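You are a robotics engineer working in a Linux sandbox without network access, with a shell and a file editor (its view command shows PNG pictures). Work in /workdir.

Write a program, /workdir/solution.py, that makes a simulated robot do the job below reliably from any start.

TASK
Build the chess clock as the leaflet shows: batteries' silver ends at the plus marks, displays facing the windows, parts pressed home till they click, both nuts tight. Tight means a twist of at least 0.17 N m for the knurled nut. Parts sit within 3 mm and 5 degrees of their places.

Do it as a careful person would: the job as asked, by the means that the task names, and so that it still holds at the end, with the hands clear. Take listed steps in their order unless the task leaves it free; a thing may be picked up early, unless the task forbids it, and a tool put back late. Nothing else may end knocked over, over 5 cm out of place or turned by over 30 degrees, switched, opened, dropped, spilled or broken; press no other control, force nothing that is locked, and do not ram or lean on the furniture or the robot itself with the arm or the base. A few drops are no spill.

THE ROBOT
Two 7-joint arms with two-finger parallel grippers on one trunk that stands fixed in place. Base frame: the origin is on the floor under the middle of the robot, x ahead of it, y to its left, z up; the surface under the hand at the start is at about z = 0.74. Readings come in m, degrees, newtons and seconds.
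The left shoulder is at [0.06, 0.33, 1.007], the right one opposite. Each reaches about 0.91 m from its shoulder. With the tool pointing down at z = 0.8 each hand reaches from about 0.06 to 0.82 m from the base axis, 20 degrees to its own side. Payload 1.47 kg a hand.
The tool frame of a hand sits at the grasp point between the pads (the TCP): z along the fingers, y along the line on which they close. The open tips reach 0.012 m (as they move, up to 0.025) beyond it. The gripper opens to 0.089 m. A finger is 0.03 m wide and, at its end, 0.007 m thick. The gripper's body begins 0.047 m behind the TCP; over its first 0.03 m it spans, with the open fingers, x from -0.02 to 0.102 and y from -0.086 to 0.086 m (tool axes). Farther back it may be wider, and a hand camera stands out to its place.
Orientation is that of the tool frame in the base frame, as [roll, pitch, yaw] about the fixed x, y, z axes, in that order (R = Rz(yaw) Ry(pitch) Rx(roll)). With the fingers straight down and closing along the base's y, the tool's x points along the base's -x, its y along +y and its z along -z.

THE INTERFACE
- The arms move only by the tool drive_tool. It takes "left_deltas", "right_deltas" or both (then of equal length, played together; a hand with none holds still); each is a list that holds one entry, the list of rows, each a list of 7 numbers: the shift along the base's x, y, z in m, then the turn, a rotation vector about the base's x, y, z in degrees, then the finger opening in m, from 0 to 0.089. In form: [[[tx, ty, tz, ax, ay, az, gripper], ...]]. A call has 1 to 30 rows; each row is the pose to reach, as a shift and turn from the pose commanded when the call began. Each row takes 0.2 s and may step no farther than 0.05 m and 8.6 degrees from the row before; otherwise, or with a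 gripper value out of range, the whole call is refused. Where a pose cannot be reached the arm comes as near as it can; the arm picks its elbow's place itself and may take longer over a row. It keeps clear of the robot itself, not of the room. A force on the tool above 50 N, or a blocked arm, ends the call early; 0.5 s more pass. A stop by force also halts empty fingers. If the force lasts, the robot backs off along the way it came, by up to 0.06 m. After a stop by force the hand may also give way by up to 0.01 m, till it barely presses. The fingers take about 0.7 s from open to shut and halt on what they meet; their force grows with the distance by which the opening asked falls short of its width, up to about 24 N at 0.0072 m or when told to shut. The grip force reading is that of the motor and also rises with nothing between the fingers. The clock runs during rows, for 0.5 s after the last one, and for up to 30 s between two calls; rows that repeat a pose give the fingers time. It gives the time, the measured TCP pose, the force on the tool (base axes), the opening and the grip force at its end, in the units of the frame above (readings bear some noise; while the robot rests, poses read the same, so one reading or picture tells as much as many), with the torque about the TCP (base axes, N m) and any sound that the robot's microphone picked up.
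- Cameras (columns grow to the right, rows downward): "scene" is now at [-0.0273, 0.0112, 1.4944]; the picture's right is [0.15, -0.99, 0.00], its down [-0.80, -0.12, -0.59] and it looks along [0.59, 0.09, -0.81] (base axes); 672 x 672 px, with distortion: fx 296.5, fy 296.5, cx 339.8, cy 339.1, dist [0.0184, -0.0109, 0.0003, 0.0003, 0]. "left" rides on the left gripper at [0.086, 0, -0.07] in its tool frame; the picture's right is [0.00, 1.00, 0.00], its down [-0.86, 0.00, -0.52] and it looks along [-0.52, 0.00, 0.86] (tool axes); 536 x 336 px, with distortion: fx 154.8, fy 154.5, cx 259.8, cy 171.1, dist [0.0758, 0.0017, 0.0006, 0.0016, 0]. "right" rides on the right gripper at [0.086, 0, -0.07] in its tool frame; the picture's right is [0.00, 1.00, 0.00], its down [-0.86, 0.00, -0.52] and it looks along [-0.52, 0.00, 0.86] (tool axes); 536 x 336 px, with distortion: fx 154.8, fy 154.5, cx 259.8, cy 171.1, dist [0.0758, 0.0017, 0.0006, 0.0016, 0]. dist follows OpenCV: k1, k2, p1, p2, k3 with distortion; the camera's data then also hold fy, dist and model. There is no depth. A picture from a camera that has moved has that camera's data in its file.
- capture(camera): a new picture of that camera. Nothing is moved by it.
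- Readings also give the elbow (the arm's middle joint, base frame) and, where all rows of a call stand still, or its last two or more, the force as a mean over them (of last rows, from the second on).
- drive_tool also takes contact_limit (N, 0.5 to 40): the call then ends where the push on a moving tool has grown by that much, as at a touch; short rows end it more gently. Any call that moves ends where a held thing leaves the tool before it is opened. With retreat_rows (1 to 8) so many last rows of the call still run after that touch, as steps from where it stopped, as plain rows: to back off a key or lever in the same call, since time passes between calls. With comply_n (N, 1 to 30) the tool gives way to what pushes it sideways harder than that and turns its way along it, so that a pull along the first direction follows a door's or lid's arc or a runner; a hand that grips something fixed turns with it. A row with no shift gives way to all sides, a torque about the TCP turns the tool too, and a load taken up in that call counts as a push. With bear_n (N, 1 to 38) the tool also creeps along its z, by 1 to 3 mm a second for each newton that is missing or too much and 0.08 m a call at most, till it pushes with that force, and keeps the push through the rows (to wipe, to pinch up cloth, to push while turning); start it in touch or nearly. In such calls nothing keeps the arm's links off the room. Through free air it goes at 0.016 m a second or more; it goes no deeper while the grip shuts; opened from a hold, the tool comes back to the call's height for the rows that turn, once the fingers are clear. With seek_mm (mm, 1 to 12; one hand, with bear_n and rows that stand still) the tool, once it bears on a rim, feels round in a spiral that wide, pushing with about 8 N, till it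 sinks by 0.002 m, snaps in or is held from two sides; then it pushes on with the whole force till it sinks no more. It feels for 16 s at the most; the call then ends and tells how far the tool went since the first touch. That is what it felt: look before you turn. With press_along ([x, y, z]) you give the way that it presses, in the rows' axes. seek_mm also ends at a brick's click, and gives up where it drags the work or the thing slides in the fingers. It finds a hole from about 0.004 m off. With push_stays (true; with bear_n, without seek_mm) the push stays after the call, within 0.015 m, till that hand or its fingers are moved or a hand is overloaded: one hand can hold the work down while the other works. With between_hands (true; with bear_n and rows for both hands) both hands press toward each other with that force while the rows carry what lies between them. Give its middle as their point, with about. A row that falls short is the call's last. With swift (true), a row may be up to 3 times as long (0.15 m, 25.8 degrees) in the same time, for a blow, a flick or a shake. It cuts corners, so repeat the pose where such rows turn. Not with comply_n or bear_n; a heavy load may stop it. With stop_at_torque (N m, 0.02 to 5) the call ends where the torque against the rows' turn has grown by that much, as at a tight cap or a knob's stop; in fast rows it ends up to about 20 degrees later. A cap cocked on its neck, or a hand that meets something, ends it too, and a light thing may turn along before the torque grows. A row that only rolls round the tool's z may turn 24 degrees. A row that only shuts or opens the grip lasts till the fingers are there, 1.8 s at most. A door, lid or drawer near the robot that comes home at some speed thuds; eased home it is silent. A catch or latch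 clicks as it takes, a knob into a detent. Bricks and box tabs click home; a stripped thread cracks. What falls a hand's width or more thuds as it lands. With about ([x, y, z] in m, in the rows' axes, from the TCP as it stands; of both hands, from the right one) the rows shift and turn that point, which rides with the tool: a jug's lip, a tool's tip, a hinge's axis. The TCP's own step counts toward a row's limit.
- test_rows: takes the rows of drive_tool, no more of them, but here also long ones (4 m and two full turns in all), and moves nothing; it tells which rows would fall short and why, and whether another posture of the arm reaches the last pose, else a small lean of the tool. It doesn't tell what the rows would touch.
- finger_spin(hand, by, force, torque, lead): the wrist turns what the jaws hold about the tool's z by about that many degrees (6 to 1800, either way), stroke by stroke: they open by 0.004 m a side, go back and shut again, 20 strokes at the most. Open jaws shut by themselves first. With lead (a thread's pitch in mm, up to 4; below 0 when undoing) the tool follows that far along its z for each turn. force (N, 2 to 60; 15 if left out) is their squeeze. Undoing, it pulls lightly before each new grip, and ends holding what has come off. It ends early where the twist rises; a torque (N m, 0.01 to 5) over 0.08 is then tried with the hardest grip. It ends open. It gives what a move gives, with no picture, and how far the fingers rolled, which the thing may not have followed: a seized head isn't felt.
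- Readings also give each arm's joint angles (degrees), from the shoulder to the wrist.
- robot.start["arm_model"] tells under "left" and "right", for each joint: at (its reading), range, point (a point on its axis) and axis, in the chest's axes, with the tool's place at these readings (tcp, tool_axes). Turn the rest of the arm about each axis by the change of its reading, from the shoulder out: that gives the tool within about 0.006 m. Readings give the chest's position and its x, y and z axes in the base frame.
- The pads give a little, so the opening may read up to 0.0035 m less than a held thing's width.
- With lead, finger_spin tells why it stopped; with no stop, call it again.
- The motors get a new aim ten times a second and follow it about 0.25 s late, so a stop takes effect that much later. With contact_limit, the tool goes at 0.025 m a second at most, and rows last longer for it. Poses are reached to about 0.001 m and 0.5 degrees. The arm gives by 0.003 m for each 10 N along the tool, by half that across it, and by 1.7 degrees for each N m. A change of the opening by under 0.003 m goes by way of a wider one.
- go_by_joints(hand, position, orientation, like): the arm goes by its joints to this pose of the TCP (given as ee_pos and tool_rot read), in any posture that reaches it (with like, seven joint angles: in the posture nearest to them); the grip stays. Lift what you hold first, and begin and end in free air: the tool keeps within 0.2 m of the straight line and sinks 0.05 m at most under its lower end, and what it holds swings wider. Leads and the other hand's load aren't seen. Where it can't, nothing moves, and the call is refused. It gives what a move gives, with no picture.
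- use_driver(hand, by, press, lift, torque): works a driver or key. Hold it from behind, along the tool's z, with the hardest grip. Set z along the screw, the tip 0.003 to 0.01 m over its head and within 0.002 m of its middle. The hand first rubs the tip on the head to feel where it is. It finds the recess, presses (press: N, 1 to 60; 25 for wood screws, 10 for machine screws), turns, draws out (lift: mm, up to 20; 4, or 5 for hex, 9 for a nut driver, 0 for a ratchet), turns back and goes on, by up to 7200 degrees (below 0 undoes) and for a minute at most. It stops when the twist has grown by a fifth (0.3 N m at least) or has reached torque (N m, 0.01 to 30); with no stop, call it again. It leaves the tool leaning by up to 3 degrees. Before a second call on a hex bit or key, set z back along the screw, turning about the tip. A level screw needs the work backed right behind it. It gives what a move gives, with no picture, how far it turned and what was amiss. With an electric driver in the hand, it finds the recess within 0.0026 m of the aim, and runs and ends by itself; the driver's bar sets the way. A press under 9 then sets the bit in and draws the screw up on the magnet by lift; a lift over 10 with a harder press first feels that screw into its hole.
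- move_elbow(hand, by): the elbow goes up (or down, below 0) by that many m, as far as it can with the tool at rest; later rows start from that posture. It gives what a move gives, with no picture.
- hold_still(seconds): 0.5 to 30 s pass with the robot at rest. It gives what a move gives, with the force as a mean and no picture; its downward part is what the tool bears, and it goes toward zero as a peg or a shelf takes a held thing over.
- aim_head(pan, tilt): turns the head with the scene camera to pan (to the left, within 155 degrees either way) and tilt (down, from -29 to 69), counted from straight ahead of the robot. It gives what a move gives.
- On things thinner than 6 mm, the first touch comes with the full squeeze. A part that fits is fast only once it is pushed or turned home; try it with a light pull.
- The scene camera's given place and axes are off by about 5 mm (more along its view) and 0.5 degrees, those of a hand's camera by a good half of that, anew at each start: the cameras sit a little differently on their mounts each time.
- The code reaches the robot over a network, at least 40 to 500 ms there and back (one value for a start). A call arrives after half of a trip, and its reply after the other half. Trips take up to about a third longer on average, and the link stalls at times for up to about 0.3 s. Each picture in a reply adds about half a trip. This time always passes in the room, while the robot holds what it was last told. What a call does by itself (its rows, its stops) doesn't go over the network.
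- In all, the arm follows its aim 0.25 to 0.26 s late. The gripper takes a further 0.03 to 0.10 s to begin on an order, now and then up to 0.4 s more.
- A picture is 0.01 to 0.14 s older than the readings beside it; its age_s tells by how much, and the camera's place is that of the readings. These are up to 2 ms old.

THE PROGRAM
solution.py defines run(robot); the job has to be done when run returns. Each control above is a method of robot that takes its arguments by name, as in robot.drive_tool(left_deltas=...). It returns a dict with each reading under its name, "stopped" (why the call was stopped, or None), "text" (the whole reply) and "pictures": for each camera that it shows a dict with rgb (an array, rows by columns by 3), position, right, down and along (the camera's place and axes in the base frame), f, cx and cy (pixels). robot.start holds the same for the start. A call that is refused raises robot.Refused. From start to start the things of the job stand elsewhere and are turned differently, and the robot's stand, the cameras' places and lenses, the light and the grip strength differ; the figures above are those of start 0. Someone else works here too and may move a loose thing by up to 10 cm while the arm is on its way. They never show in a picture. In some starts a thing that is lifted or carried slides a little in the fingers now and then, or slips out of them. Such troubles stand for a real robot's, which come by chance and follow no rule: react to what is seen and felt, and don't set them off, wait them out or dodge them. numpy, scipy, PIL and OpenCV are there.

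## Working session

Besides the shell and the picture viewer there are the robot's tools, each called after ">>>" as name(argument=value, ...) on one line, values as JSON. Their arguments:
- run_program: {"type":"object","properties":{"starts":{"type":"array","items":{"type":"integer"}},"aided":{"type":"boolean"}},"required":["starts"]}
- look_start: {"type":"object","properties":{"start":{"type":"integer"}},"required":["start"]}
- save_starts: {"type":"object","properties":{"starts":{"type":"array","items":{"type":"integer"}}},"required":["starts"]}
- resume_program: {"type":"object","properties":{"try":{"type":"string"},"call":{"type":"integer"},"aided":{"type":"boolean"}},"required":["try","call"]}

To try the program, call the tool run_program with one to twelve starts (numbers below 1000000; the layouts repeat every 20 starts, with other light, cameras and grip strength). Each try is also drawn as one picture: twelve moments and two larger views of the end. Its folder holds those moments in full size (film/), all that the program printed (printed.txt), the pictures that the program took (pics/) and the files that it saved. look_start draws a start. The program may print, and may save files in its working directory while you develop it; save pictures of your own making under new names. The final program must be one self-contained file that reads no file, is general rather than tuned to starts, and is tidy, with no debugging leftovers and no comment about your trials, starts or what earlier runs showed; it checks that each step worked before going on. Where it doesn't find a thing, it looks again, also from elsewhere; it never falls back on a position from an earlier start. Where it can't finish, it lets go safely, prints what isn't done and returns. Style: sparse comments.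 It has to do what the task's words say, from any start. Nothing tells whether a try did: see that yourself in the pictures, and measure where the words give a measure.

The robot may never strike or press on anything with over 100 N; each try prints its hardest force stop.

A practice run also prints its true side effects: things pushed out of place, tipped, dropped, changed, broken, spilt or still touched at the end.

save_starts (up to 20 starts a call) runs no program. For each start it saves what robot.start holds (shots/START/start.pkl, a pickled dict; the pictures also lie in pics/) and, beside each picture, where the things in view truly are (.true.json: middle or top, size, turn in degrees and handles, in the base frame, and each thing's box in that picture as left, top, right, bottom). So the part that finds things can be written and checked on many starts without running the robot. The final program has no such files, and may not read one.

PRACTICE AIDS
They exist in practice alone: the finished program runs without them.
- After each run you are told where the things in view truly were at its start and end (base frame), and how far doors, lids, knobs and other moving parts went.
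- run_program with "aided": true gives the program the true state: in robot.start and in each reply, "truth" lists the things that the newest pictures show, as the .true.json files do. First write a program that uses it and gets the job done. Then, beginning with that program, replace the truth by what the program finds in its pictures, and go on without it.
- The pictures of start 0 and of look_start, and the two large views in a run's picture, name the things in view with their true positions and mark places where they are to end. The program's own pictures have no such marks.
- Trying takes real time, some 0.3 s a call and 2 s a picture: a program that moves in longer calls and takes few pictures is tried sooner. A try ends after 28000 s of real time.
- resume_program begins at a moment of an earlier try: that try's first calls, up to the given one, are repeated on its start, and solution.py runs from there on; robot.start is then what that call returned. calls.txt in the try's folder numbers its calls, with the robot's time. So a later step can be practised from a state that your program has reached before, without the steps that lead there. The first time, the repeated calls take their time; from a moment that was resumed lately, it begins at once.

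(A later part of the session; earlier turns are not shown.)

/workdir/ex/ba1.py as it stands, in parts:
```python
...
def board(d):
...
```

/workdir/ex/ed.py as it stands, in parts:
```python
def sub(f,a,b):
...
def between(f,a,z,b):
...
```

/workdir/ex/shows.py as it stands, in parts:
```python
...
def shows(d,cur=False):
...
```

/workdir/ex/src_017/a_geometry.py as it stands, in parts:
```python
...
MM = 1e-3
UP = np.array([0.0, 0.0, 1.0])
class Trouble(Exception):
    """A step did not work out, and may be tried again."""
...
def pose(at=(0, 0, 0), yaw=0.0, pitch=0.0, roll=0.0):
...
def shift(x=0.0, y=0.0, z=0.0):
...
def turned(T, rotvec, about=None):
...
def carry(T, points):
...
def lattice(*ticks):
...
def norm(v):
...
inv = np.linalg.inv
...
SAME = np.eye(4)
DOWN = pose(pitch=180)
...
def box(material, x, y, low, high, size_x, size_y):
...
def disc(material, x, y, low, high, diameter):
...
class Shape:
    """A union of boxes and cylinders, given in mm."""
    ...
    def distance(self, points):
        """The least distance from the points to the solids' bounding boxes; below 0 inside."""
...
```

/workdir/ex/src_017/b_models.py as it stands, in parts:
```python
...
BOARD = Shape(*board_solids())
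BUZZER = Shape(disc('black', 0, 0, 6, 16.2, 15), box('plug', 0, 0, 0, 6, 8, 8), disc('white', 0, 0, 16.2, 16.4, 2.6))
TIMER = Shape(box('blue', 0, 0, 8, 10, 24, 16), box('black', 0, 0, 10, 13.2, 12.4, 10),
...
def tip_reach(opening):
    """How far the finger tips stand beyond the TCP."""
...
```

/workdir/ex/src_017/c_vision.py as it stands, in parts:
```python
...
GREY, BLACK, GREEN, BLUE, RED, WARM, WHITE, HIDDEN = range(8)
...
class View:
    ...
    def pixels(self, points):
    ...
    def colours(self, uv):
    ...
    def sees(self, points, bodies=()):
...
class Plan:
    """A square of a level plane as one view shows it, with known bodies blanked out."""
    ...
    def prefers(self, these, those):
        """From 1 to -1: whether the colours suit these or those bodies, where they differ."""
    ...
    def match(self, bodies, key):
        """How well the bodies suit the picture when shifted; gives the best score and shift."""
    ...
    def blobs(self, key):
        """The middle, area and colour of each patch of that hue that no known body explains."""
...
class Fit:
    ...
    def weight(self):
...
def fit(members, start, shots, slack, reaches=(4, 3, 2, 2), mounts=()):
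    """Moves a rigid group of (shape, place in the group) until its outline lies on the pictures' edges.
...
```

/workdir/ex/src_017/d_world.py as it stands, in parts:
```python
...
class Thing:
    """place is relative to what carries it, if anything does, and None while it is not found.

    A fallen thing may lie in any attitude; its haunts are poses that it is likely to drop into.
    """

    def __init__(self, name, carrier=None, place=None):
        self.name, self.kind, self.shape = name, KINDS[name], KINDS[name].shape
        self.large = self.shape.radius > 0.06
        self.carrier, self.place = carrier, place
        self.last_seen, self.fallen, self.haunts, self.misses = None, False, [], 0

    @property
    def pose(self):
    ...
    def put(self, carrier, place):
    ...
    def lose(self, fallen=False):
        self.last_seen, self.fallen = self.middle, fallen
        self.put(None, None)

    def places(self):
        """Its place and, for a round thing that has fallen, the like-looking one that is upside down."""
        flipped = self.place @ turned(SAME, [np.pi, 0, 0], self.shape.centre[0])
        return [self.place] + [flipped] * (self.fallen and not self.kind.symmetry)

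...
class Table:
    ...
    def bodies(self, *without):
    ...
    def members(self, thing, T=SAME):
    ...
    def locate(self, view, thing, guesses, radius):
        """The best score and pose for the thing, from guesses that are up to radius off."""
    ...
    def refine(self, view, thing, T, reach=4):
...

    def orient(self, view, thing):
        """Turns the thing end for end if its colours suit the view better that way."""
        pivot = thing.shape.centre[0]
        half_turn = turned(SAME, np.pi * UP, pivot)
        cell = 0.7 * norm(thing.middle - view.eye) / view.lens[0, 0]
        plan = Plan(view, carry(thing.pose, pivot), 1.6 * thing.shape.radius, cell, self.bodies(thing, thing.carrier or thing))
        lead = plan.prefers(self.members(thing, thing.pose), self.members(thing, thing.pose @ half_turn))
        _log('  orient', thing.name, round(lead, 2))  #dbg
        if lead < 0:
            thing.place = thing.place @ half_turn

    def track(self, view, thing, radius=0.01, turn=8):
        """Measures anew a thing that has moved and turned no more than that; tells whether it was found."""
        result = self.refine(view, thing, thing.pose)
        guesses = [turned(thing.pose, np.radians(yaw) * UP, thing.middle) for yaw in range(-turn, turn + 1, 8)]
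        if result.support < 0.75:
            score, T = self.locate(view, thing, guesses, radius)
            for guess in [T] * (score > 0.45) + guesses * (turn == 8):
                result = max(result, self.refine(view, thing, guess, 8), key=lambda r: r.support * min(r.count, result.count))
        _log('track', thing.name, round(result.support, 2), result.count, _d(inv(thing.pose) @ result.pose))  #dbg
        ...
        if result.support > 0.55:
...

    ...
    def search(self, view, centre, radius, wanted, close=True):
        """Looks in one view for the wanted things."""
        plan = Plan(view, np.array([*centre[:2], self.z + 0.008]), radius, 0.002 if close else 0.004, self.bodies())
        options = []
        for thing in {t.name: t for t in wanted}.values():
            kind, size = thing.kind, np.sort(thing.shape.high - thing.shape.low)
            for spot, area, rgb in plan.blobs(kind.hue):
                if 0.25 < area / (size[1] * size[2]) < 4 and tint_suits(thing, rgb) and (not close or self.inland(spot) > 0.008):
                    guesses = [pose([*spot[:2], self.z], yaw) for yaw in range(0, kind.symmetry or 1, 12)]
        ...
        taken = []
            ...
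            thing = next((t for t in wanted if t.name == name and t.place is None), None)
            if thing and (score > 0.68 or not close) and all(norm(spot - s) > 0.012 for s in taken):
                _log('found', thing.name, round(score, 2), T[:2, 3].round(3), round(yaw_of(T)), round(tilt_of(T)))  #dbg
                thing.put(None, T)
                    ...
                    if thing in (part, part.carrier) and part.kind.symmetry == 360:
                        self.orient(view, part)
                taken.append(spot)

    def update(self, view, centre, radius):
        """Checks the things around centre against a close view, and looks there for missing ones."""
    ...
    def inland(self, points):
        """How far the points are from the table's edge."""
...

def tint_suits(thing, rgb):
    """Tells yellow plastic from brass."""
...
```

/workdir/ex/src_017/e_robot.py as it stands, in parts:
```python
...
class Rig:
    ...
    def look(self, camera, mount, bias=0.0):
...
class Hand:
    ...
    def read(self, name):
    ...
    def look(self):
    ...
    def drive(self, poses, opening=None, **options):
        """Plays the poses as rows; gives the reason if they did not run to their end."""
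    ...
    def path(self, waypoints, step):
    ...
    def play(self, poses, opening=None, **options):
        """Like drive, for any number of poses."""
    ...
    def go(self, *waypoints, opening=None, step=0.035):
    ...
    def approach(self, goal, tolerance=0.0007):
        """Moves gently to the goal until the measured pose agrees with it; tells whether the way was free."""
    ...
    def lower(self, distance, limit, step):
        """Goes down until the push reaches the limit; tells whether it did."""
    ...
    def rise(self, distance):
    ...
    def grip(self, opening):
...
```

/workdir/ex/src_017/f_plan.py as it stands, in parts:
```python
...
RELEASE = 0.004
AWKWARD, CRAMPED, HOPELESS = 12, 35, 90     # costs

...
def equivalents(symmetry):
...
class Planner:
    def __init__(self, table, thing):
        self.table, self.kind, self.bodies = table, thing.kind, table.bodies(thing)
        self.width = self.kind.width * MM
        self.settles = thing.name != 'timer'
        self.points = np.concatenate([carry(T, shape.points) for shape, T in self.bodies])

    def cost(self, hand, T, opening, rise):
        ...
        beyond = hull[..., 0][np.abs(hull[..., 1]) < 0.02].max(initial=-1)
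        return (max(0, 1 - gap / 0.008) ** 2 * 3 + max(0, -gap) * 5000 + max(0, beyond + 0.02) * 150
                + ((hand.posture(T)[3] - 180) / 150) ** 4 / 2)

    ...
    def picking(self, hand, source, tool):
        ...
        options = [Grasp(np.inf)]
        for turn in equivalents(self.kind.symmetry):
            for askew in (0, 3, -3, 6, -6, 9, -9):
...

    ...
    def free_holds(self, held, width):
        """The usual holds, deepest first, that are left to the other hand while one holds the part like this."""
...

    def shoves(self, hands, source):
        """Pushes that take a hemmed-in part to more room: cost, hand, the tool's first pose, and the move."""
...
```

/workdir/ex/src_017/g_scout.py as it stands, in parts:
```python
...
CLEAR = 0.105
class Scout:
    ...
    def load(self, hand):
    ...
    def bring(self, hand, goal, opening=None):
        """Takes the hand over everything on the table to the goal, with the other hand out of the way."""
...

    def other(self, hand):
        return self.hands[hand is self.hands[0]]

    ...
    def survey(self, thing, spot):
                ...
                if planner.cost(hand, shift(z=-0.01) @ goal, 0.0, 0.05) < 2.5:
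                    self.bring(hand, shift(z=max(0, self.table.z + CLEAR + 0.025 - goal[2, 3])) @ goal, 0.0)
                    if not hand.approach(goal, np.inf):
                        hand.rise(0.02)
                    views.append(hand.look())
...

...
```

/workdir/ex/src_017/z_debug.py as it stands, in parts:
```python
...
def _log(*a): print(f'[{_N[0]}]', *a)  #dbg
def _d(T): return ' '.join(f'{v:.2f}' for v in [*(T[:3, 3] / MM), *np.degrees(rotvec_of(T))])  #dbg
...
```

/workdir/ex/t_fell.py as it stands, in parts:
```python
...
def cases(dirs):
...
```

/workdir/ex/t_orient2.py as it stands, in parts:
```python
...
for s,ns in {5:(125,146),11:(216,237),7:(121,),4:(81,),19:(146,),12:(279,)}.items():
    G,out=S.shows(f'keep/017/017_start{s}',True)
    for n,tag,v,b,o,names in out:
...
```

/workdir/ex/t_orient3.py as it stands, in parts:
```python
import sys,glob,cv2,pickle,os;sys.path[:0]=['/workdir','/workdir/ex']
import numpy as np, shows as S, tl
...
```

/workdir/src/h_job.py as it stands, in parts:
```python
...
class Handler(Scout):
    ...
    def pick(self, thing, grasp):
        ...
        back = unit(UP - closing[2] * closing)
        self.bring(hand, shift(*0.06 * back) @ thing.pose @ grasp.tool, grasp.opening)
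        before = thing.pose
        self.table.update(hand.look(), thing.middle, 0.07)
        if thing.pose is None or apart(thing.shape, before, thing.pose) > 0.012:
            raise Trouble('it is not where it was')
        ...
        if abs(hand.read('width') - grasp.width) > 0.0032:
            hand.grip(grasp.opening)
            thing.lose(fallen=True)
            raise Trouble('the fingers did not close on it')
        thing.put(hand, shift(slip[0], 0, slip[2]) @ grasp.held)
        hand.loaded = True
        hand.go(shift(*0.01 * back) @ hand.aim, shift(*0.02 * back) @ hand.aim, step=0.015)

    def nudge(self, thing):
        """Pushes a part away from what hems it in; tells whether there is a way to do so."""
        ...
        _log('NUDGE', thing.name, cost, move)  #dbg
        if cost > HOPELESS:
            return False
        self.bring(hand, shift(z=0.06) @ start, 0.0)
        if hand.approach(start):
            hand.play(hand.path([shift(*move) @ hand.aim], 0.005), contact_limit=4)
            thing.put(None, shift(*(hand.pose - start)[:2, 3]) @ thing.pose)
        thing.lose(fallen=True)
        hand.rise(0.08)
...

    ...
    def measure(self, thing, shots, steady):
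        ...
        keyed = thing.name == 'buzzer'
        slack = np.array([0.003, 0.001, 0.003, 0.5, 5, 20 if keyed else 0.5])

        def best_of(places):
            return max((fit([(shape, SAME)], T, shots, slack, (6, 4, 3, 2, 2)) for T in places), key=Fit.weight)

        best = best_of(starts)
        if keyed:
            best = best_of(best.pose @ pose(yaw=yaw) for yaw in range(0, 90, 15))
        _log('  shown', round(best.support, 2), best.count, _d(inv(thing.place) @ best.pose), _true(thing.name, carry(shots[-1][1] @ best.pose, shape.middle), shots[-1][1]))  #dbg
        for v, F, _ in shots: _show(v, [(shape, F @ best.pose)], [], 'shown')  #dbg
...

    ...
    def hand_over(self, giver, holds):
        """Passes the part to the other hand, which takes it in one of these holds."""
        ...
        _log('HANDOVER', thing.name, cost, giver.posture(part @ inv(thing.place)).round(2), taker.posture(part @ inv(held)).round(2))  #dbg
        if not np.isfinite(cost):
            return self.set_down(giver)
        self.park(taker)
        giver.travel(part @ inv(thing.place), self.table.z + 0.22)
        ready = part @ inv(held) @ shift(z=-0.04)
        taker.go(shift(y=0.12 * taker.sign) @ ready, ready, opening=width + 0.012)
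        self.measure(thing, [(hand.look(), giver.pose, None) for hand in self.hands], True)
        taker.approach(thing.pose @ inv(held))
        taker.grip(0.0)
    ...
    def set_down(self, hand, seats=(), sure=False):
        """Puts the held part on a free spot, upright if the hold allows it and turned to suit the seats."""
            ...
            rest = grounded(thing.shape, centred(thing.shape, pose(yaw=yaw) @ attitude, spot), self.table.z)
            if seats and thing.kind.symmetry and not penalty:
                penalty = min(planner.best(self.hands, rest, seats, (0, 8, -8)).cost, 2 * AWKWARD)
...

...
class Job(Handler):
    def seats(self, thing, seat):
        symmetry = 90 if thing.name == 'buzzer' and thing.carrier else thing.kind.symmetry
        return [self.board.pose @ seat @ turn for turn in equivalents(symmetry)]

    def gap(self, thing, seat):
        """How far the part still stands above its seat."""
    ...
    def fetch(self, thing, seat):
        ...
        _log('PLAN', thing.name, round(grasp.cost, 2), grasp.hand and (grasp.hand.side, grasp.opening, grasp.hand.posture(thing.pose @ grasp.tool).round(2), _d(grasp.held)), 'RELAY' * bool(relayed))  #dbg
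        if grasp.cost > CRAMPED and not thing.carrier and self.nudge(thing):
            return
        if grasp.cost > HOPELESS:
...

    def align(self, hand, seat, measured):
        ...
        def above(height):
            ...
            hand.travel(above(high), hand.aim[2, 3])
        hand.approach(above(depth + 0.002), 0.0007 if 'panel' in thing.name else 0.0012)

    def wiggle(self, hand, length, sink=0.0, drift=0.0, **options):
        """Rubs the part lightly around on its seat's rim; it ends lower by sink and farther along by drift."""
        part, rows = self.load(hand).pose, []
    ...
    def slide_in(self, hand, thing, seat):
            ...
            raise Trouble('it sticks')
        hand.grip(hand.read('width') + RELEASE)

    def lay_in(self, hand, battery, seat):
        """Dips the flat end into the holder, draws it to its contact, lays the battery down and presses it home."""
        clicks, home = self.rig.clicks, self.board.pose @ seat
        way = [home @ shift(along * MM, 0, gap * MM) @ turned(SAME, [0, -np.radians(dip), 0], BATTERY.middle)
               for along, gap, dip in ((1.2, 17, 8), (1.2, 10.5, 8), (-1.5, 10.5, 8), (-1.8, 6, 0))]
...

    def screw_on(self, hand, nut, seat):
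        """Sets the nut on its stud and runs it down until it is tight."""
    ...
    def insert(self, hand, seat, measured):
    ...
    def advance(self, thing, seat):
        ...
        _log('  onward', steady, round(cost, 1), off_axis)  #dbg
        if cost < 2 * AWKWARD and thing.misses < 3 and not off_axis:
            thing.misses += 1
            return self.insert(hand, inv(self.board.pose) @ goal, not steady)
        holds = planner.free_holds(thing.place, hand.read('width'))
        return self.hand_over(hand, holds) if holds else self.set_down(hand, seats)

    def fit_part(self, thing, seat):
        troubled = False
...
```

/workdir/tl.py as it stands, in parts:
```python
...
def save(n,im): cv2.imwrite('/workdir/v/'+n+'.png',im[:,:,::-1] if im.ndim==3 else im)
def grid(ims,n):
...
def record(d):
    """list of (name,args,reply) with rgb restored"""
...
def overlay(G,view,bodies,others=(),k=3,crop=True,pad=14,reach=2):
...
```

```bash
cd /workdir && cat > ex/t_snap.py <<'EOF'
import sys,glob,pickle,re,numpy as np,collections
R=collections.defaultdict(list)
for d in sorted(glob.glob('keep/01[67]/*start*')):
    f=open(d+'/record.pkl','rb');rec=[]
    try:
        while 1: rec.append(pickle.load(f))
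    except EOFError: pass
    name=None
    for l in open(d+'/log.txt'):
        m=re.match(r'\[(\d+)\] hold (\w+)',l)
        if m:name=m[2]
        m=re.match(r'\[(\d+)\] (seek|push) (.*)',l)
        if m and name in('buzzer','timer','display','red','white','black','yellow'):
            n,a,o=rec[int(m[1])];s='left' if 'left_deltas' in a else 'right';v=[float(x) for x in m[3].split()]
            snap='snap' in o['text']
            R[name].append(f"{v[2]:.1f}{'' if snap else '!'}{'p' if m[2]=='push' else ''}")
            if not snap and name in('red','white','black','yellow') or m[2]=='push': print(d[5:],m[1],name,m[2],snap,o[s+'_ft_force'],o.get(s+'_mean force'),(o['stopped'] or '')[-20:],round(o['t']-rec[int(m[1])-1][2]['t'],1),o[s+'_grip_force'])
for k,v in R.items():print(k,*v)
EOF
python3 ex/t_snap.py | cut -c1-200
```

```text
016/016_start11 308 white seek False [0.1, 0.6, 0.8] [-0.52, -2.14, 8.13] now the measured one 6.1 23.6
016/016_start11 329 white seek False [-0.7, 0.1, 1.6] [-1.84, -1.47, 6.71] now the measured one 2.8 23.6
016/016_start11 383 white seek False [1.1, -0.3, 0.9] [-1.07, -1.55, 7.89] now the measured one 4.3 23.6
016/016_start11 384 white push False [0.4, -1.3, 2.3] [-5.74, -5.92, 21.63] long as the tool got 4.0 24.0
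016/016_start12 113 timer push False [-8.8, -4.4, 15.9] [-8.9, -4.9, 16.09]  3.2 28.1
016/016_start12 133 timer push False [-2.1, -1.2, 1.9] None long as the tool got 3.2 27.5
017/017_start11 120 buzzer push False [-1.1, -1.6, 4.0] None long as the tool got 3.0 23.9
017/017_start11 604 yellow seek False [-0.3, -0.4, 2.8] [-2.08, -1.14, 6.04] now the measured one 2.8 23.4
017/017_start11 605 yellow push True [-5.9, -4.8, 13.0] [-5.48, -3.46, 13.67]  2.7 24.1
017/017_start19 472 yellow seek False [-1.3, -0.8, 2.3] [-2.2, -0.9, 6.2] now the measured one 3.2 21.2
017/017_start19 473 yellow push True [-6.3, -3.5, 13.6] [-5.7, -3.25, 13.86]  3.3 20.6
017/017_start19 495 red seek False [-1.0, -0.2, 0.8] [-2.2, -0.99, 5.96] now the measured one 3.5 20.7
017/017_start19 496 red push False [-5.8, -3.1, 13.2] [-6.31, -3.71, 12.64]  3.2 21.1
017/017_start19 512 red seek False [-0.6, -0.8, 1.0] [-2.25, -1.11, 6.02] now the measured one 3.3 20.9
017/017_start19 513 red push True [-7.2, -3.9, 12.2] [-7.09, -3.98, 13.14]  3.1 20.6
017/017_start5 82 buzzer push False [-0.2, -0.8, 2.1] None long as the tool got 2.9 23.1
017/017_start5 729 black seek False [0.5, -0.7, 1.2] [-1.64, -0.68, 7.68] now the measured one 4.3 23.0
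017/017_start5 730 black push False [-6.9, -2.0, 13.9] [-6.78, -2.25, 13.23]  2.8 22.7
017/017_start6 127 buzzer push True [-7.9, -4.5, 15.8] [-7.67, -4.67, 15.79]  3.4 21.7
buzzer 1.1 1.4 1.1 0.5 0.8 1.0 1.5 1.1 1.6! 1.6!p 6.5! 0.4 0.9 0.4 0.8! 1.3!p 0.6 30.3! 20.2! 2.0! 1.1p 0.3 0.4
white 6.6! 11.7! 5.4! 3.9!p -0.1 -0.5 -0.6 0.6 0.5 0.9 0.2 0.6 0.5 0.3 0.4 0.1 0.2 0.3 0.8
black -0.4 0.1 0.2 0.2 -0.0 0.5 0.2 0.2 0.2 0.1 -1.0! -1.6!p -0.6 -0.1 0.3 0.7
yellow 0.9 -0.7 0.4 0.6 0.5 0.2 0.7 -1.1! -2.2p 0.5 0.2! -0.0p 0.3 0.3 0.2 0.2 0.4
red 0.7 0.5 -0.4 0.6 0.6 0.6 0.3 0.3 0.3 -0.6! -1.2!p -0.9! -1.4p 0.1 0.2 0.8 0.6
timer 0.9! 0.8!p 1.9! 1.8!p -0.2 1.3 0.8 0.3 0.6 0.4 -0.1 1.2 -0.3 0.8 0.4 1.0 0.5 1.5 0.8 -0.2
display 0.2 -0.2 0.1 -0.3 0.5 1.4 0.1 -0.3 -0.3 -0.4 3.0 -0.5 -0.0 0.1 -0.2 -0.2 -0.2 -0.2 -0.0 -0.3 -0.5 -0.5 -0.3 -0.5 0.0 0.1 0.2 -0.1 -0.1 -0.2 -0.1 -0.2
```

```bash
cd /workdir && cat > ex/t_v.py <<'EOF'
"""python3 ex/t_v.py RUN tag start:n,start:n [k] [cols]"""
import sys,glob,cv2,re;sys.path[:0]=['/workdir','/workdir/ex']
import numpy as np, shows as S, tl
ims=[];r=sys.argv[1];C={}
for sn in sys.argv[3].split(','):
    s,m=map(int,sn.split(':'))
    if s not in C:C[s]=S.shows(f'keep/{r}/{r}_start{s}')
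    G,out=C[s]
    for n,tag,v,b,o,names in out:
        if re.search(sys.argv[2],tag) and n==m:
            im=tl.overlay(G,v,b,o,k=int(sys.argv[4]) if len(sys.argv)>4 else 4,pad=10).copy();cv2.putText(im,f'{s}:{n}',(2,14),0,.5,(255,255,0),1);ims.append(im)
tl.save('a',tl.grid(ims,int(sys.argv[5]) if len(sys.argv)>5 else 6))
EOF
OMP_NUM_THREADS=1 python3 ex/t_v.py 017 shown 19:505,5:742,19:463,5:73,11:110,12:129 5
```

```text
(no output)
```

View /workdir/v/a.png

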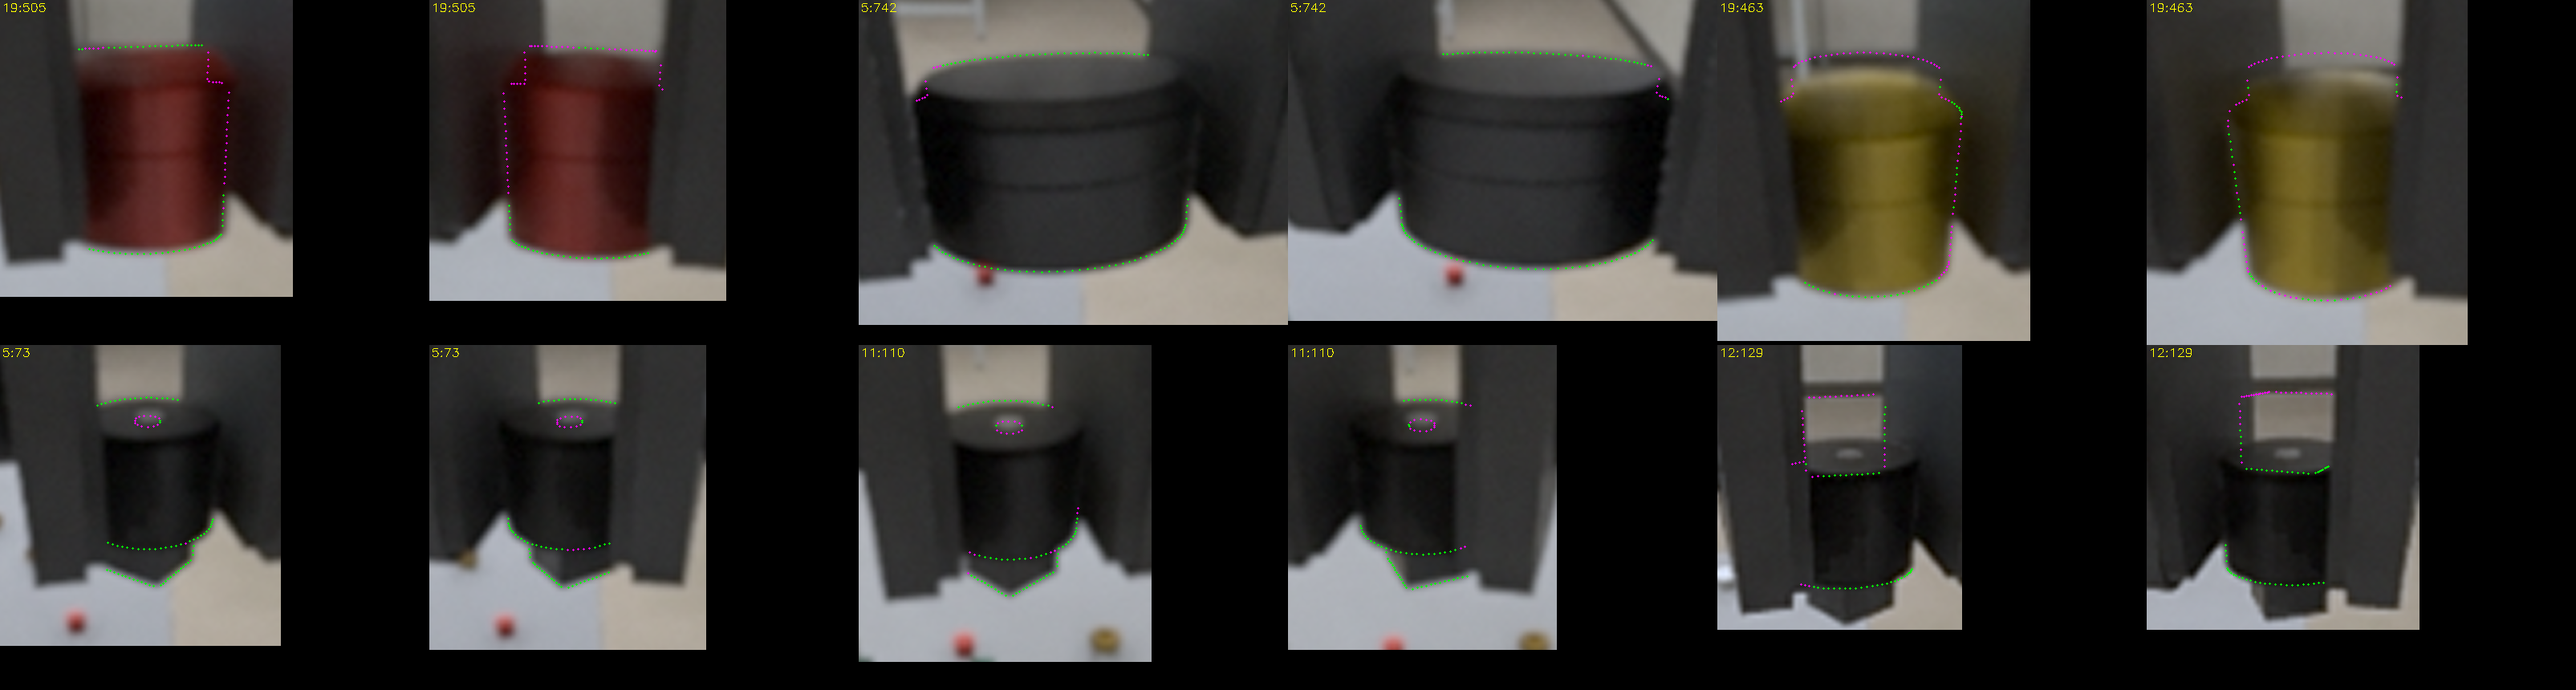

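```bash
cd /workdir && cat > ex/t_dims.py <<'EOF'
import sys,glob;sys.path[:0]=['/workdir','/workdir/ex']
import numpy as np, shows as S, tl, collections
C=collections.defaultdict(list)
for s in (5,6,7,9,10,11,12,19):
    G,out=S.shows(f'keep/017/017_start{s}',True);first=[n for n,tag,*_ in out if tag=='shown'][0]
    for n,tag,v,b,o,names in out:
        if tag=='shown' and (n==first or 'button' in names[0]): C[names[0],'shown'].append((v,b[0][1],None,n))
        elif 'button' in names[0]: C[names[0],'hold' if tag=='hold' else 'track'].append((v,b[0][1],o,n))
globals().update({k:v for k,v in G.items() if k[0]!='_'})
def run(sh,cases,level):
    r=[]
    if level:
        for a,b in zip(cases[::2],cases[1::2]):
            fr=[min((T for _,T in c[0].robot),key=lambda T:norm((T-c[1])[:3,3])) for c in (a,b)]
            P=inv(fr[0])@a[1];P=turned(P,np.cross(P[:3,2],-UP),carry(P,sh.middle))
            f=fit([(sh,SAME)],P,[(a[0],fr[0],None),(b[0],fr[1],None)],np.array([.003,.001,.003,.5,5,20]),(6,4,3,2,2))
            r.append((f.support,np.degrees(f.pose[0,2]),carry(f.pose,sh.middle)[0]*1000))
    else:
        r=[(fit([(sh,SAME)],T,[(v,SAME,o)],np.array([.002,.002,.0004,0,0,0])).support,) for v,T,o,n in cases[:24]]
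    return np.mean(r,0).round(2)
for top,low in ((16.2,6),(16.6,6),(17,6),(16.2,5.6),(16.6,5.6),(15.8,5.6)):
    sh=Shape(disc('black',0,0,low,top,15),box('plug',0,0,0,low,8,8),disc('white',0,0,top,top+.2,2.6));print('buzzer',top,low,run(sh,C['buzzer','shown'],1))
for name,d in(('red',17),('yellow',17),('black',30),('white',30)):
    col=name.replace('white','ivory')
    for cut,h,top,u in((4.5,13,16,.4),(3,13.5,16,.4),(2.6,14,16,.2),(3,13.5,15.6,.4),(3,13.5,15.6,.8)):
        sh=Shape(disc(col,0,0,0,h,d-u),disc(col,0,0,h,top,d-cut),disc('hole',0,0,-.01,0,6.8))
        print(name,cut,h,top,u,*[run(sh,C[name+' button',t],t=='shown') for t in('track','hold','shown') if C[name+' button',t]])
EOF
OMP_NUM_THREADS=1 python3 ex/t_dims.py 2>&1 | tail -30 &
cat > ex/t_tint.py <<'EOF'
import sys,glob,pickle;sys.path[:0]=['/workdir','/workdir/ex']
import numpy as np, shows as S, tl
R=[]
for d in sorted(glob.glob('keep/017/*start*')):
    G,out=S.shows(d,True);globals().update({k:v for k,v in G.items() if k[0]!='_'});rec=tl.record(d);f=open(d+'/shows.pkl','rb');seen=set();tb=Table()
    nuts=[np.array(t['centre']) for t in rec[0][2]['truth'] if 'nut' in t['name']]
    yel=[b[0][1][:3,3] for n,tag,v,b,o,names in out if tag=='yellow button'][-1:]
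    for (n,tag,v,b,o,names) in out:
        vn=pickle.load(f)[1]
        if vn in seen or rec[vn][1].get('camera')=='scene' or tag=='shown' or n>130:continue
        seen.add(vn)
        for kind,c in [('nut',c) for c in nuts]+[('yel',c) for c in yel]:
            oth=[(s,T) for s,T in o+b if norm((T[:3,3]-c)[:2])>.015]
            if norm(c-v.eye)>.36 or v.sees(c+lattice([-.012,.012],[-.012,.012],[0,.01]),oth).mean()<1:continue
            plan=Plan(v,np.array([*c[:2],.748]),.06,.002,oth);bl=[x for x in plan.blobs(WARM) if norm((x[0]-c)[:2])<.012]
            if not bl:continue
            spot,area,rgb=max(bl,key=lambda x:x[1]);row=[kind=='nut',norm(c-v.eye),rgb[1]/rgb[0]-.25*rgb[2]/rgb[0]]
            tb.bodies=lambda *a:oth
            for nm in('nut','yellow button'):
                t=Thing(nm);sc,T=tb.locate(v,t,[pose([*spot[:2],.74])],.5*t.shape.radius);row+=[sc,tb.refine(v,t,T).support]
            R.append(row)
R=np.array(R);np.set_printoptions(precision=2,suppress=True);pickle.dump(R,open('ex/tint.pkl','wb'))
for k in(1,0):
    r=R[R[:,0]==k];print('nut' if k else 'yellow',len(r),'cols: dist tint nutscore nutsup yelscore yelsup diff');print(np.percentile(np.c_[r[:,1:],(r[:,3]+r[:,4]-r[:,5]-r[:,6])/2],[0,3,50,97,100],axis=0))
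EOF
OMP_NUM_THREADS=1 python3 ex/t_tint.py > /tmp/tint.txt 2>&1; wait; tail -14 /tmp/tint.txt
```

```text
buzzer 16.2 6 [ 0.77 -1.36 -1.68]
buzzer 16.6 6 [ 0.81 -0.26 -1.29]
buzzer 17 6 [ 0.75 -0.07 -1.01]
buzzer 16.2 5.6 [ 0.87  0.68 -1.56]
buzzer 16.6 5.6 [ 0.88  1.64 -1.02]
buzzer 15.8 5.6 [ 0.81 -0.49 -1.94]
red 4.5 13 16 0.4 [0.99] [0.8] [0.49 7.58 1.01]
red 3 13.5 16 0.4 [0.97] [0.58] [0.55 7.95 0.8 ]
red 2.6 14 16 0.2 [0.96] [0.55] [0.57 7.78 1.05]
red 3 13.5 15.6 0.4 [0.99] [0.71] [0.56 7.12 0.47]
red 3 13.5 15.6 0.8 [0.97] [0.8] [0.59 7.39 0.04]
yellow 4.5 13 16 0.4 [0.79] [0.69] [0.6  4.6  0.22]
yellow 3 13.5 16 0.4 [0.76] [0.6] [0.62 5.18 0.28]
yellow 2.6 14 16 0.2 [0.75] [0.55] [0.62 5.13 0.53]
yellow 3 13.5 15.6 0.4 [0.78] [0.63] [0.68 4.44 0.15]
yellow 3 13.5 15.6 0.8 [0.79] [0.66] [ 0.67  4.77 -0.35]
black 4.5 13 16 0.4 [0.82] [0.99] [0.89 8.71 0.81]
black 3 13.5 16 0.4 [0.82] [0.82] [0.9  8.9  0.84]
black 2.6 14 16 0.2 [0.82] [0.68] [0.9  8.85 1.1 ]
black 3 13.5 15.6 0.4 [0.82] [0.97] [0.95 8.03 0.62]
black 3 13.5 15.6 0.8 [0.82] [0.98] [0.94 8.17 0.2 ]
white 4.5 13 16 0.4 [0.88] [0.73]
white 3 13.5 16 0.4 [0.87] [0.68]
white 2.6 14 16 0.2 [0.86] [0.61]
white 3 13.5 15.6 0.4 [0.88] [0.71]
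white 3 13.5 15.6 0.8 [0.88] [0.71]
nut 46 cols: dist tint nutscore nutsup yelscore yelsup diff
[[0.16 0.67 0.82 0.67 0.57 0.28 0.22]
 [0.17 0.67 0.83 0.77 0.61 0.31 0.24]
 [0.28 0.69 0.88 0.94 0.67 0.49 0.33]
 [0.35 0.73 0.91 1.   0.73 0.59 0.45]
 [0.36 0.74 0.91 1.   0.74 0.63 0.46]]
yellow 22 cols: dist tint nutscore nutsup yelscore yelsup diff
[[ 0.17  0.76  0.57  0.2   0.88  0.76 -0.54]
 [ 0.18  0.76  0.58  0.22  0.88  0.77 -0.51]
 [ 0.24  0.81  0.63  0.33  0.91  0.9  -0.41]
 [ 0.34  0.86  0.69  0.51  0.94  0.98 -0.32]
 [ 0.35  0.87  0.7   0.51  0.94  0.99 -0.3 ]]
```

```bash
cd /workdir && cat > /tmp/e2.py <<'EOF'
import sys; sys.path.insert(0,'/workdir/ex')
from ed import *
sub('b',"disc('black', 0, 0, 6, 16.2, 15), box('plug', 0, 0, 0, 6, 8, 8), disc('white', 0, 0, 16.2, 16.4, 2.6)","disc('black', 0, 0, 5.6, 16.3, 15), box('plug', 0, 0, 0, 5.6, 8, 8), disc('white', 0, 0, 16.3, 16.5, 2.6)")
# world
sub('d','''    A fallen thing may lie in any attitude; its haunts are poses that it is likely to drop into.
''','''    A fallen thing may lie in any attitude; its haunts are poses that it is likely to drop into.
    tried holds the tool poses in which the hand could not get at it.
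''')
sub('d','''        self.large = self.shape.radius > 0.06
        self.carrier, self.place = carrier, place
        self.last_seen, self.fallen, self.haunts, self.misses = None, False, [], 0
''','''        self.large, self.symmetry = self.shape.radius > 0.06, self.kind.symmetry
        self.carrier, self.place = carrier, place
        self.last_seen, self.fallen, self.haunts, self.tried = None, False, [], []
        self.misses = self.regrasps = 0
''')
sub('d','self.last_seen, self.fallen = self.middle, fallen\n','self.last_seen, self.fallen, self.symmetry = self.middle, fallen, self.kind.symmetry\n')
sub('d','''"""Its place and, for a round thing that has fallen, the like-looking one that is upside down."""''','''"""Its place and, for a button or nut that has fallen, the like-looking one that is upside down."""''')
sub('d',"(self.fallen and not self.kind.symmetry)","(self.fallen and self.name.endswith(('button', 'nut')))")
between('d','    def orient(self, view, thing):','    def track(','''    def orient(self, view, thing, margin=0.0):
        """Turns the thing end for end if its colours suit the view better that way."""
        pivot = thing.shape.centre[0]
        half_turn = turned(SAME, np.pi * UP, pivot)
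        if thing.name == 'battery':
            lead = silveriness(view, thing.pose) - silveriness(view, thing.pose @ half_turn)
        else:
            cell = 0.7 * norm(thing.middle - view.eye) / view.lens[0, 0]
            others = self.bodies(thing, thing.carrier or thing)
            plan = Plan(view, carry(thing.pose, pivot), 1.6 * thing.shape.radius, cell, others)
            lead = plan.prefers(self.members(thing, thing.pose), self.members(thing, thing.pose @ half_turn))
        _log('  orient', thing.name, round(lead, 2))  #dbg
        if lead < -margin:
            thing.place = thing.place @ half_turn

''')
sub('d','''        """Looks in one view for the wanted things."""''','''        """Looks in one view for the wanted things; small things of the same hue compete with them."""''')
sub('d','''        options = []
        for thing in {t.name: t for t in wanted}.values():
''','''        rivals = [t for t in self.things for w in wanted if t.kind.hue == w.kind.hue and not t.symmetry + w.symmetry]
        options = []
        for thing in map(Thing, sorted({t.name for t in wanted + rivals})):
''')
sub('d'," and tint_suits(thing, rgb) and"," and")
sub('d','''            if thing and (score > 0.68 or not close) and all(norm(spot - s) > 0.012 for s in taken):
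''','''            if close and score < 0.68 or any(norm(spot - s) < 0.012 for s in taken):
                continue
            taken.append(spot)
            if thing:
''')
sub('d','''                        self.orient(view, part)
                taken.append(spot)
''','''                        self.orient(view, part)
''')
sub('d','small things of the same hue compete','round things of one hue compete')
sub('d','compete with them.','compete.')
p='/workdir/src/d_world.py';s=open(p).read();i=s.index('def tint_suits')
open(p,'w').write(s[:i]+'''def silveriness(view, T):
    """How well the top of a battery's silver end fits at this pose: warmer than the table, but less so than wood."""
    points = lattice(np.arange(14.5, 23), [-13, 13, -3, -1, 1, 3], [14]) * MM
    red, _, blue = np.log(np.abs(view.colours(view.pixels(carry(T, points)))) + 4).T
    warmth = (red - blue).reshape(-1, 6)
    warmth = warmth[:, 2:] - warmth[:, :2].min(1, keepdims=True)
    return np.clip(np.minimum(warmth, 0.42 - warmth), -0.05, 0.15).mean()


''')
# planner
sub('f','AWKWARD, CRAMPED, HOPELESS = 12, 35, 90     # costs','TOUCHING, CRAMPED, AWKWARD, HOPELESS = 6, 9, 12, 90     # costs')
sub('f','''        self.width = self.kind.width * MM
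''','''        self.width, self.symmetry, self.tried = self.kind.width * MM, thing.symmetry, thing.tried
''')
sub('f','''        return (max(0, 1 - gap / 0.008) ** 2 * 3 + max(0, -gap) * 5000 + max(0, beyond + 0.02) * 150
''','''        repeats = sum(norm((T - U)[:3, 3]) < 0.006 and np.abs(T - U).max() < 0.2 for U in self.tried)
        return (max(0, 1 - gap / 0.008) ** 2 * 3 + max(0, -gap) * 5000 + max(0, beyond + 0.02) * 150 + 4 * repeats
''')
sub('f','for turn in equivalents(self.kind.symmetry):','for turn in equivalents(self.symmetry):')
p='/workdir/src/f_plan.py';s=open(p).read();i=s.index('    def shoves(')
open(p,'w').write(s[:i]+'''    def slides(self, source, way):
        """The moves that are open to a part in this direction, each with a cost for how hemmed in it then is."""
        shape = self.kind.shape
        outline = carry(source, shape.points[::3]) + 0.001 * UP
        obstacles = self.points[self.points[:, 2] > max(outline[:, 2].min(), self.table.z) + 0.0015]
        for move in np.outer([0.01, 0.025, 0.045, 0.065, 0.085, 0.1], way):
            overlap = -min(s.distance(carry(inv(T), outline + move)) for s, T in self.bodies)
            if overlap > 0.0012 or self.table.inland(outline + move).min() < 0.02:
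                return
            near = carry(inv(source), obstacles - move)
            yield np.sqrt(((near > shape.low - 0.02) & (near < shape.high + 0.02)).all(1).sum()) + 30 * norm(move), move

    def shoves(self, hands, source):
        """Pushes with shut fingers that move a hemmed-in part: cost, hand, the tool's first pose, and the move."""
        outline, middle = carry(source, self.kind.shape.points), carry(source, self.kind.shape.middle)
        bottom, level = max(outline[:, 2].min(), self.table.z), source[:, np.abs(source[2, :3]).argmin()]
        heights = (0.0012, 0.0092)[:1 + int(outline[:, 2].max() > bottom + 0.012)]
        for yaw in np.degrees(np.arctan2(level[1], level[0])) + np.arange(0, 360, 30):
            way = pose(yaw=yaw)[:3, 0]
            behind, slides = middle + way * (((outline - middle) @ way).min() - 0.01), list(self.slides(source, way))
            for hand, turn, aside, height in product(hands * bool(slides), (90, -90), (0, 0.01, -0.01), heights):
                T = pose([*behind[:2], bottom + height + tip_reach(0)], yaw + turn) @ shift(aside) @ DOWN
                effort = 0
                for cost, move in [(np.inf, 0 * way)] + slides:
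                    effort = max(effort, self.cost(hand, shift(*move) @ T, 0, 0.08))
                    if effort > TOUCHING:
                        break
                    yield cost + effort + 100 * (abs(aside) + height), hand, T, move


''')
# scout
sub('g','''    def other(self, hand):
''','''    def sneak(self, hand, goal, opening):
        """Like bring, but stopping at a touch once the fingers are among the things; tells whether the way was free."""
        self.bring(hand, shift(z=max(0, self.table.z + CLEAR + 0.025 - goal[2, 3])) @ goal, opening)
        return hand.approach(goal, np.inf)

    def other(self, hand):
''')
sub('g','''                    self.bring(hand, shift(z=max(0, self.table.z + CLEAR + 0.025 - goal[2, 3])) @ goal, 0.0)
                    if not hand.approach(goal, np.inf):
''','''                    if not self.sneak(hand, goal, 0.0):
''')
# job
sub('h','''        self.bring(hand, shift(*0.06 * back) @ thing.pose @ grasp.tool, grasp.opening)
        before = thing.pose
        self.table.update(hand.look(), thing.middle, 0.07)
''','''        self.sneak(hand, shift(*0.06 * back) @ thing.pose @ grasp.tool, grasp.opening)
        before, view = thing.pose, hand.look()
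        self.table.update(view, thing.middle, 0.07)
        if thing.name == 'battery' and thing.pose is not None and thing.middle[2] < self.table.z + 0.0085:
            self.table.orient(view, thing, 0.04)
''')
sub('h','''            hand.grip(grasp.opening)
            thing.lose(fallen=True)
''','''            hand.grip(grasp.opening)
            thing.tried.append(goal)
            thing.lose(fallen=True)
''')
sub('h','''        hand.loaded = True
        hand.go(shift(*0.01 * back)''','''        hand.loaded, thing.tried = True, []
        hand.go(shift(*0.01 * back)''')
sub('h','''        if cost > HOPELESS:
            return False
        self.bring(hand, shift(z=0.06) @ start, 0.0)
        if hand.approach(start):
            hand.play(hand.path([shift(*move) @ hand.aim], 0.005), contact_limit=4)
            thing.put(None, shift(*(hand.pose - start)[:2, 3]) @ thing.pose)
''','''        if not np.isfinite(cost):
            return False
        thing.tried.append(start)
        if self.sneak(hand, shift(z=0.01) @ start, 0.0) and hand.approach(start):
            if not hand.play(hand.path([shift(*move) @ hand.aim], 0.005), contact_limit=4):
                thing.tried = [start]
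            thing.put(None, shift(*(hand.pose - start)[:2, 3]) @ thing.pose)
''')
sub('h','''        slack = np.array([0.003, 0.001, 0.003, 0.5, 5, 20 if keyed else 0.5])

        def best_of(places):
            return max((fit([(shape, SAME)], T, shots, slack, (6, 4, 3, 2, 2)) for T in places), key=Fit.weight)

        best = best_of(starts)
        if keyed:
            best = best_of(best.pose @ pose(yaw=yaw) for yaw in range(0, 90, 15))
''','''        doubt = 0.1 if keyed and steady and not thing.fallen else 1
        slack = np.array([0.003 * doubt, 0.001, 0.003, 0.5 * doubt, 5 * doubt, 20 if keyed else 0.5])

        def best_of(places):
            return max((fit([(shape, SAME)], T, shots, slack, (6, 4, 3, 2, 2)) for T in places),
                       key=lambda result: result.weight() * (1 - 0.03 * norm((result.pose - thing.place)[:3, 2])))

        best = best_of(starts)
        if keyed:
            best, thing.symmetry = best_of(best.pose @ pose(yaw=yaw) for yaw in range(0, 90, 15)), 90
''')
sub('h','if seats and thing.kind.symmetry and not penalty','if seats and thing.symmetry and not penalty')
sub('h','''        symmetry = 90 if thing.name == 'buzzer' and thing.carrier else thing.kind.symmetry
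        return [self.board.pose @ seat @ turn for turn in equivalents(symmetry)]
''','''        return [self.board.pose @ seat @ turn for turn in equivalents(thing.symmetry)]
''')
sub('h','''        if grasp.cost > CRAMPED and not thing.carrier and self.nudge(thing):
''','''        effort = planner.cost(grasp.hand, thing.pose @ grasp.tool, grasp.opening, 0) if grasp.hand else np.inf
        if effort + 2 * len(thing.tried) > CRAMPED and not thing.carrier and self.nudge(thing):
''')
sub('h','''        hand.approach(above(depth + 0.002), 0.0007 if 'panel' in thing.name else 0.0012)
''','''        hand.approach(above(depth + 0.002), 0.0007 if 'panel' in thing.name else 0.0012)
        if self.gap(thing, seat) > depth + 0.009:
            raise Trouble('something is in its way')
''')
sub('h','''    def lay_in(self, hand, battery, seat):
        """Dips the flat end into the holder, draws it to its contact, lays the battery down and presses it home."""
        clicks, home = self.rig.clicks, self.board.pose @ seat
''','''    def click_home(self, hand, thing, clicks):
        """Lets go of the part and, unless it has clicked already, presses it home with the finger tips."""
        hand.grip(hand.read('width') + RELEASE)
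        thing.put(None, thing.pose)
        if self.rig.clicks > clicks:
            return
        top = carry(thing.pose, [0, 0, thing.shape.high[2]])
        hand.rise(0.025)
        tip = carry(hand.aim, [np.clip(-0.09 * hand.aim[2, 0], -0.015, 0.015), 0, tip_reach(0)])
        hand.grip(0.0)
        hand.approach(shift(*top + 0.005 * UP - tip) @ hand.aim, np.inf)
        hand.lower(0.02, 18, 0.001)
        _log('  pressed', thing.name, ((carry(hand.pose, [0, 0, tip_reach(0)]) - top) / MM).round(1), self.rig.clicks > clicks)  #dbg
        if self.rig.clicks == clicks:
            thing.lose(fallen=True)
            raise Trouble('it did not click home')

    def lay_in(self, hand, battery, seat):
        """Dips the flat end into the holder, draws it to its contact and lays the battery down."""
        clicks, home = self.rig.clicks, self.board.pose @ seat
''')
between('h','''        hand.grip(hand.read('width') + RELEASE)
        battery.put(None, battery.pose)''','    def screw_on(','''        self.click_home(hand, battery, clicks)

    def press_in(self, hand, thing, seat):
        clicks = self.rig.clicks
        hand.drive([hand.aim] * 3, bear_n=14, seek_mm=3, press_along=[0, 0, -1])
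        _log('seek', _d(inv(self.board.pose @ seat) @ thing.pose))  #dbg
        if self.rig.clicks == clicks and self.gap(thing, seat) > (thing.kind.depth - 2) * MM:
            raise Trouble('it did not enter')
        self.click_home(hand, thing, clicks)

''')
sub('h','''        if cost < 2 * AWKWARD and thing.misses < 3 and not off_axis:
''','''        bearable = (TOUCHING if thing.name == 'buzzer' else AWKWARD + 2) + 5 * thing.regrasps
        if cost < bearable and thing.misses < 3 and not off_axis:
''')
sub('h','''        holds = planner.free_holds(thing.place, hand.read('width'))
        return self.hand_over(hand, holds) if holds else self.set_down(hand, seats)
''','''        holds = planner.free_holds(thing.place, hand.read('width'))
        thing.regrasps += 1
        return self.hand_over(hand, holds) if holds else self.set_down(hand, seats, sure=steady and not thing.fallen)
''')
EOF
python3 /tmp/e2.py && ./build.sh && cat ex/lay.py | head -40; ls ex; grep -n "def distance" -A12 src/a_geometry.py
```

```text
1913 solution.py
"""offline layouts from truth"""
import sys,io,contextlib,json,glob,pickle,os;sys.path[:0]=['/workdir','/workdir/ex']
import numpy as np,tl
exec(tl.src());np.set_printoptions(precision=2,suppress=True,linewidth=200)
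class R: pass
def layout(s):
    r=R();r.start=tl.start(s);job=Job(r);tb=job.table
    v=View(r.start['pictures']['scene'],np.zeros(6),[(gripper(h.read('width')),h.pose) for h in job.hands])
    tr=[]
    for f in glob.glob(f'/workdir/shots/{s}/pics/*.true.json'):
        d=json.load(open(f))
        for t in d.get('things',d):
            if not any(t['centre']==u['centre'] for u in tr):tr.append(t)
    def P(t,z=None):return pose([*t['centre'][:2],t['foot_top_z'][0] if z is None else z],t['yaw'])
    def by(n):return [t for t in tr if n in t['name']]
    def th(n):return [t for t in tb.things if t.name==n]
    w,l=by('window')[0],by('long panel')[0];T=P(w,.74)
    if (inv(T)@P(l))[1,3]<0:T=T@pose(yaw=180)
    th('rack')[0].place=T
    d=by('display');th('stand')[0].place=pose([*np.mean([x['centre'][:2] for x in d],0),.74],d[0]['yaw']) if len(d)==2 else None
    for n,m in [('top panel','top panel'),('timer','timer'),('buzzer','buzzer'),('battery','battery'),('nut','nut')]:
        for a,b in zip(th(n),by(m)):a.place=P(b)
    for a,b in zip(th('white button')+th('black button'),by('large')):a.place=P(b)
    for a,b in zip(th('red button')+th('yellow button'),by('small')):a.place=P(b)
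    with contextlib.redirect_stdout(io.StringIO()):
        tb.search(v,[.55,0],.66,[tb.board],close=False)
        if tb.board.place is None:return None
        x,y=tb.board.pose[:2,3];tb.board.place=pose([.485+round((x-.485)/.05)*.05,round(y/.05)*.05,.74])
        d=f'/workdir/keep/009/009_start{s}'
        if os.path.exists(d):v=tl.views(globals(),tl.record(d),'scene',np.zeros(6))[0]
        tb.chart(v)
    job.view=v
    return job
if __name__=='__main__':
    import time
    for s in map(int,sys.argv[1:]):
        job=layout(s)
        if job is None:print(s,'no board');continue
        tb=job.table;out=[];t0=time.time()
        for name,at,yaw in STEPS:
ba0.py
ba1.pkl
ba1.py
ba1_a.pkl
ba1_b.pkl
base.py
bat.pkl
dims.py
drift.py
ed.py
fallen1.pkl
fallen5.pkl
fell.pkl
fell.py
jj.py
join
lay.py
meas.pkl
mk.py
pv.py
reach.py
replay.py
res0.py
seeks.py
shows.py
slides.py
src_014
src_016
src_017
t_buz.py
t_buz2.py
t_cal.py
t_cal2.py
t_chart.py
t_col.py
t_dims.py
t_ev.py
t_fell.py
t_fing.py
t_flip.py
t_meas.py
t_orient.py
t_orient2.py
t_orient3.py
t_orient4.py
t_plan.py
t_plus.py
t_res.py
t_res2.py
t_resc.py
t_scene.py
t_snap.py
t_surv.py
t_tint.py
t_v.py
t_white.py
tab.py
tint.pkl
top.py
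tq.py
two
vis0.py
x_drop.py
x_settle.py
178:    def distance(self, points):
179-        """The least distance from the points to the solids' bounding boxes; below 0 inside."""
180-        points = points[((points > self.low - 0.02) & (points < self.high + 0.02)).all(1)]
181-        q = np.abs(points[:, None] - self.centre) - self.half
182-        return (norm(np.maximum(q, 0)) + np.minimum(q.max(2), 0)).min(initial=0.02)
183-
184-
185-def centred(shape, T, at):
186-    return shift(*at - carry(T, shape.middle)) @ T
187-
188-
189-def grounded(shape, T, z):
190-    return shift(z=z - carry(T, shape.points)[:, 2].min()) @ T
```

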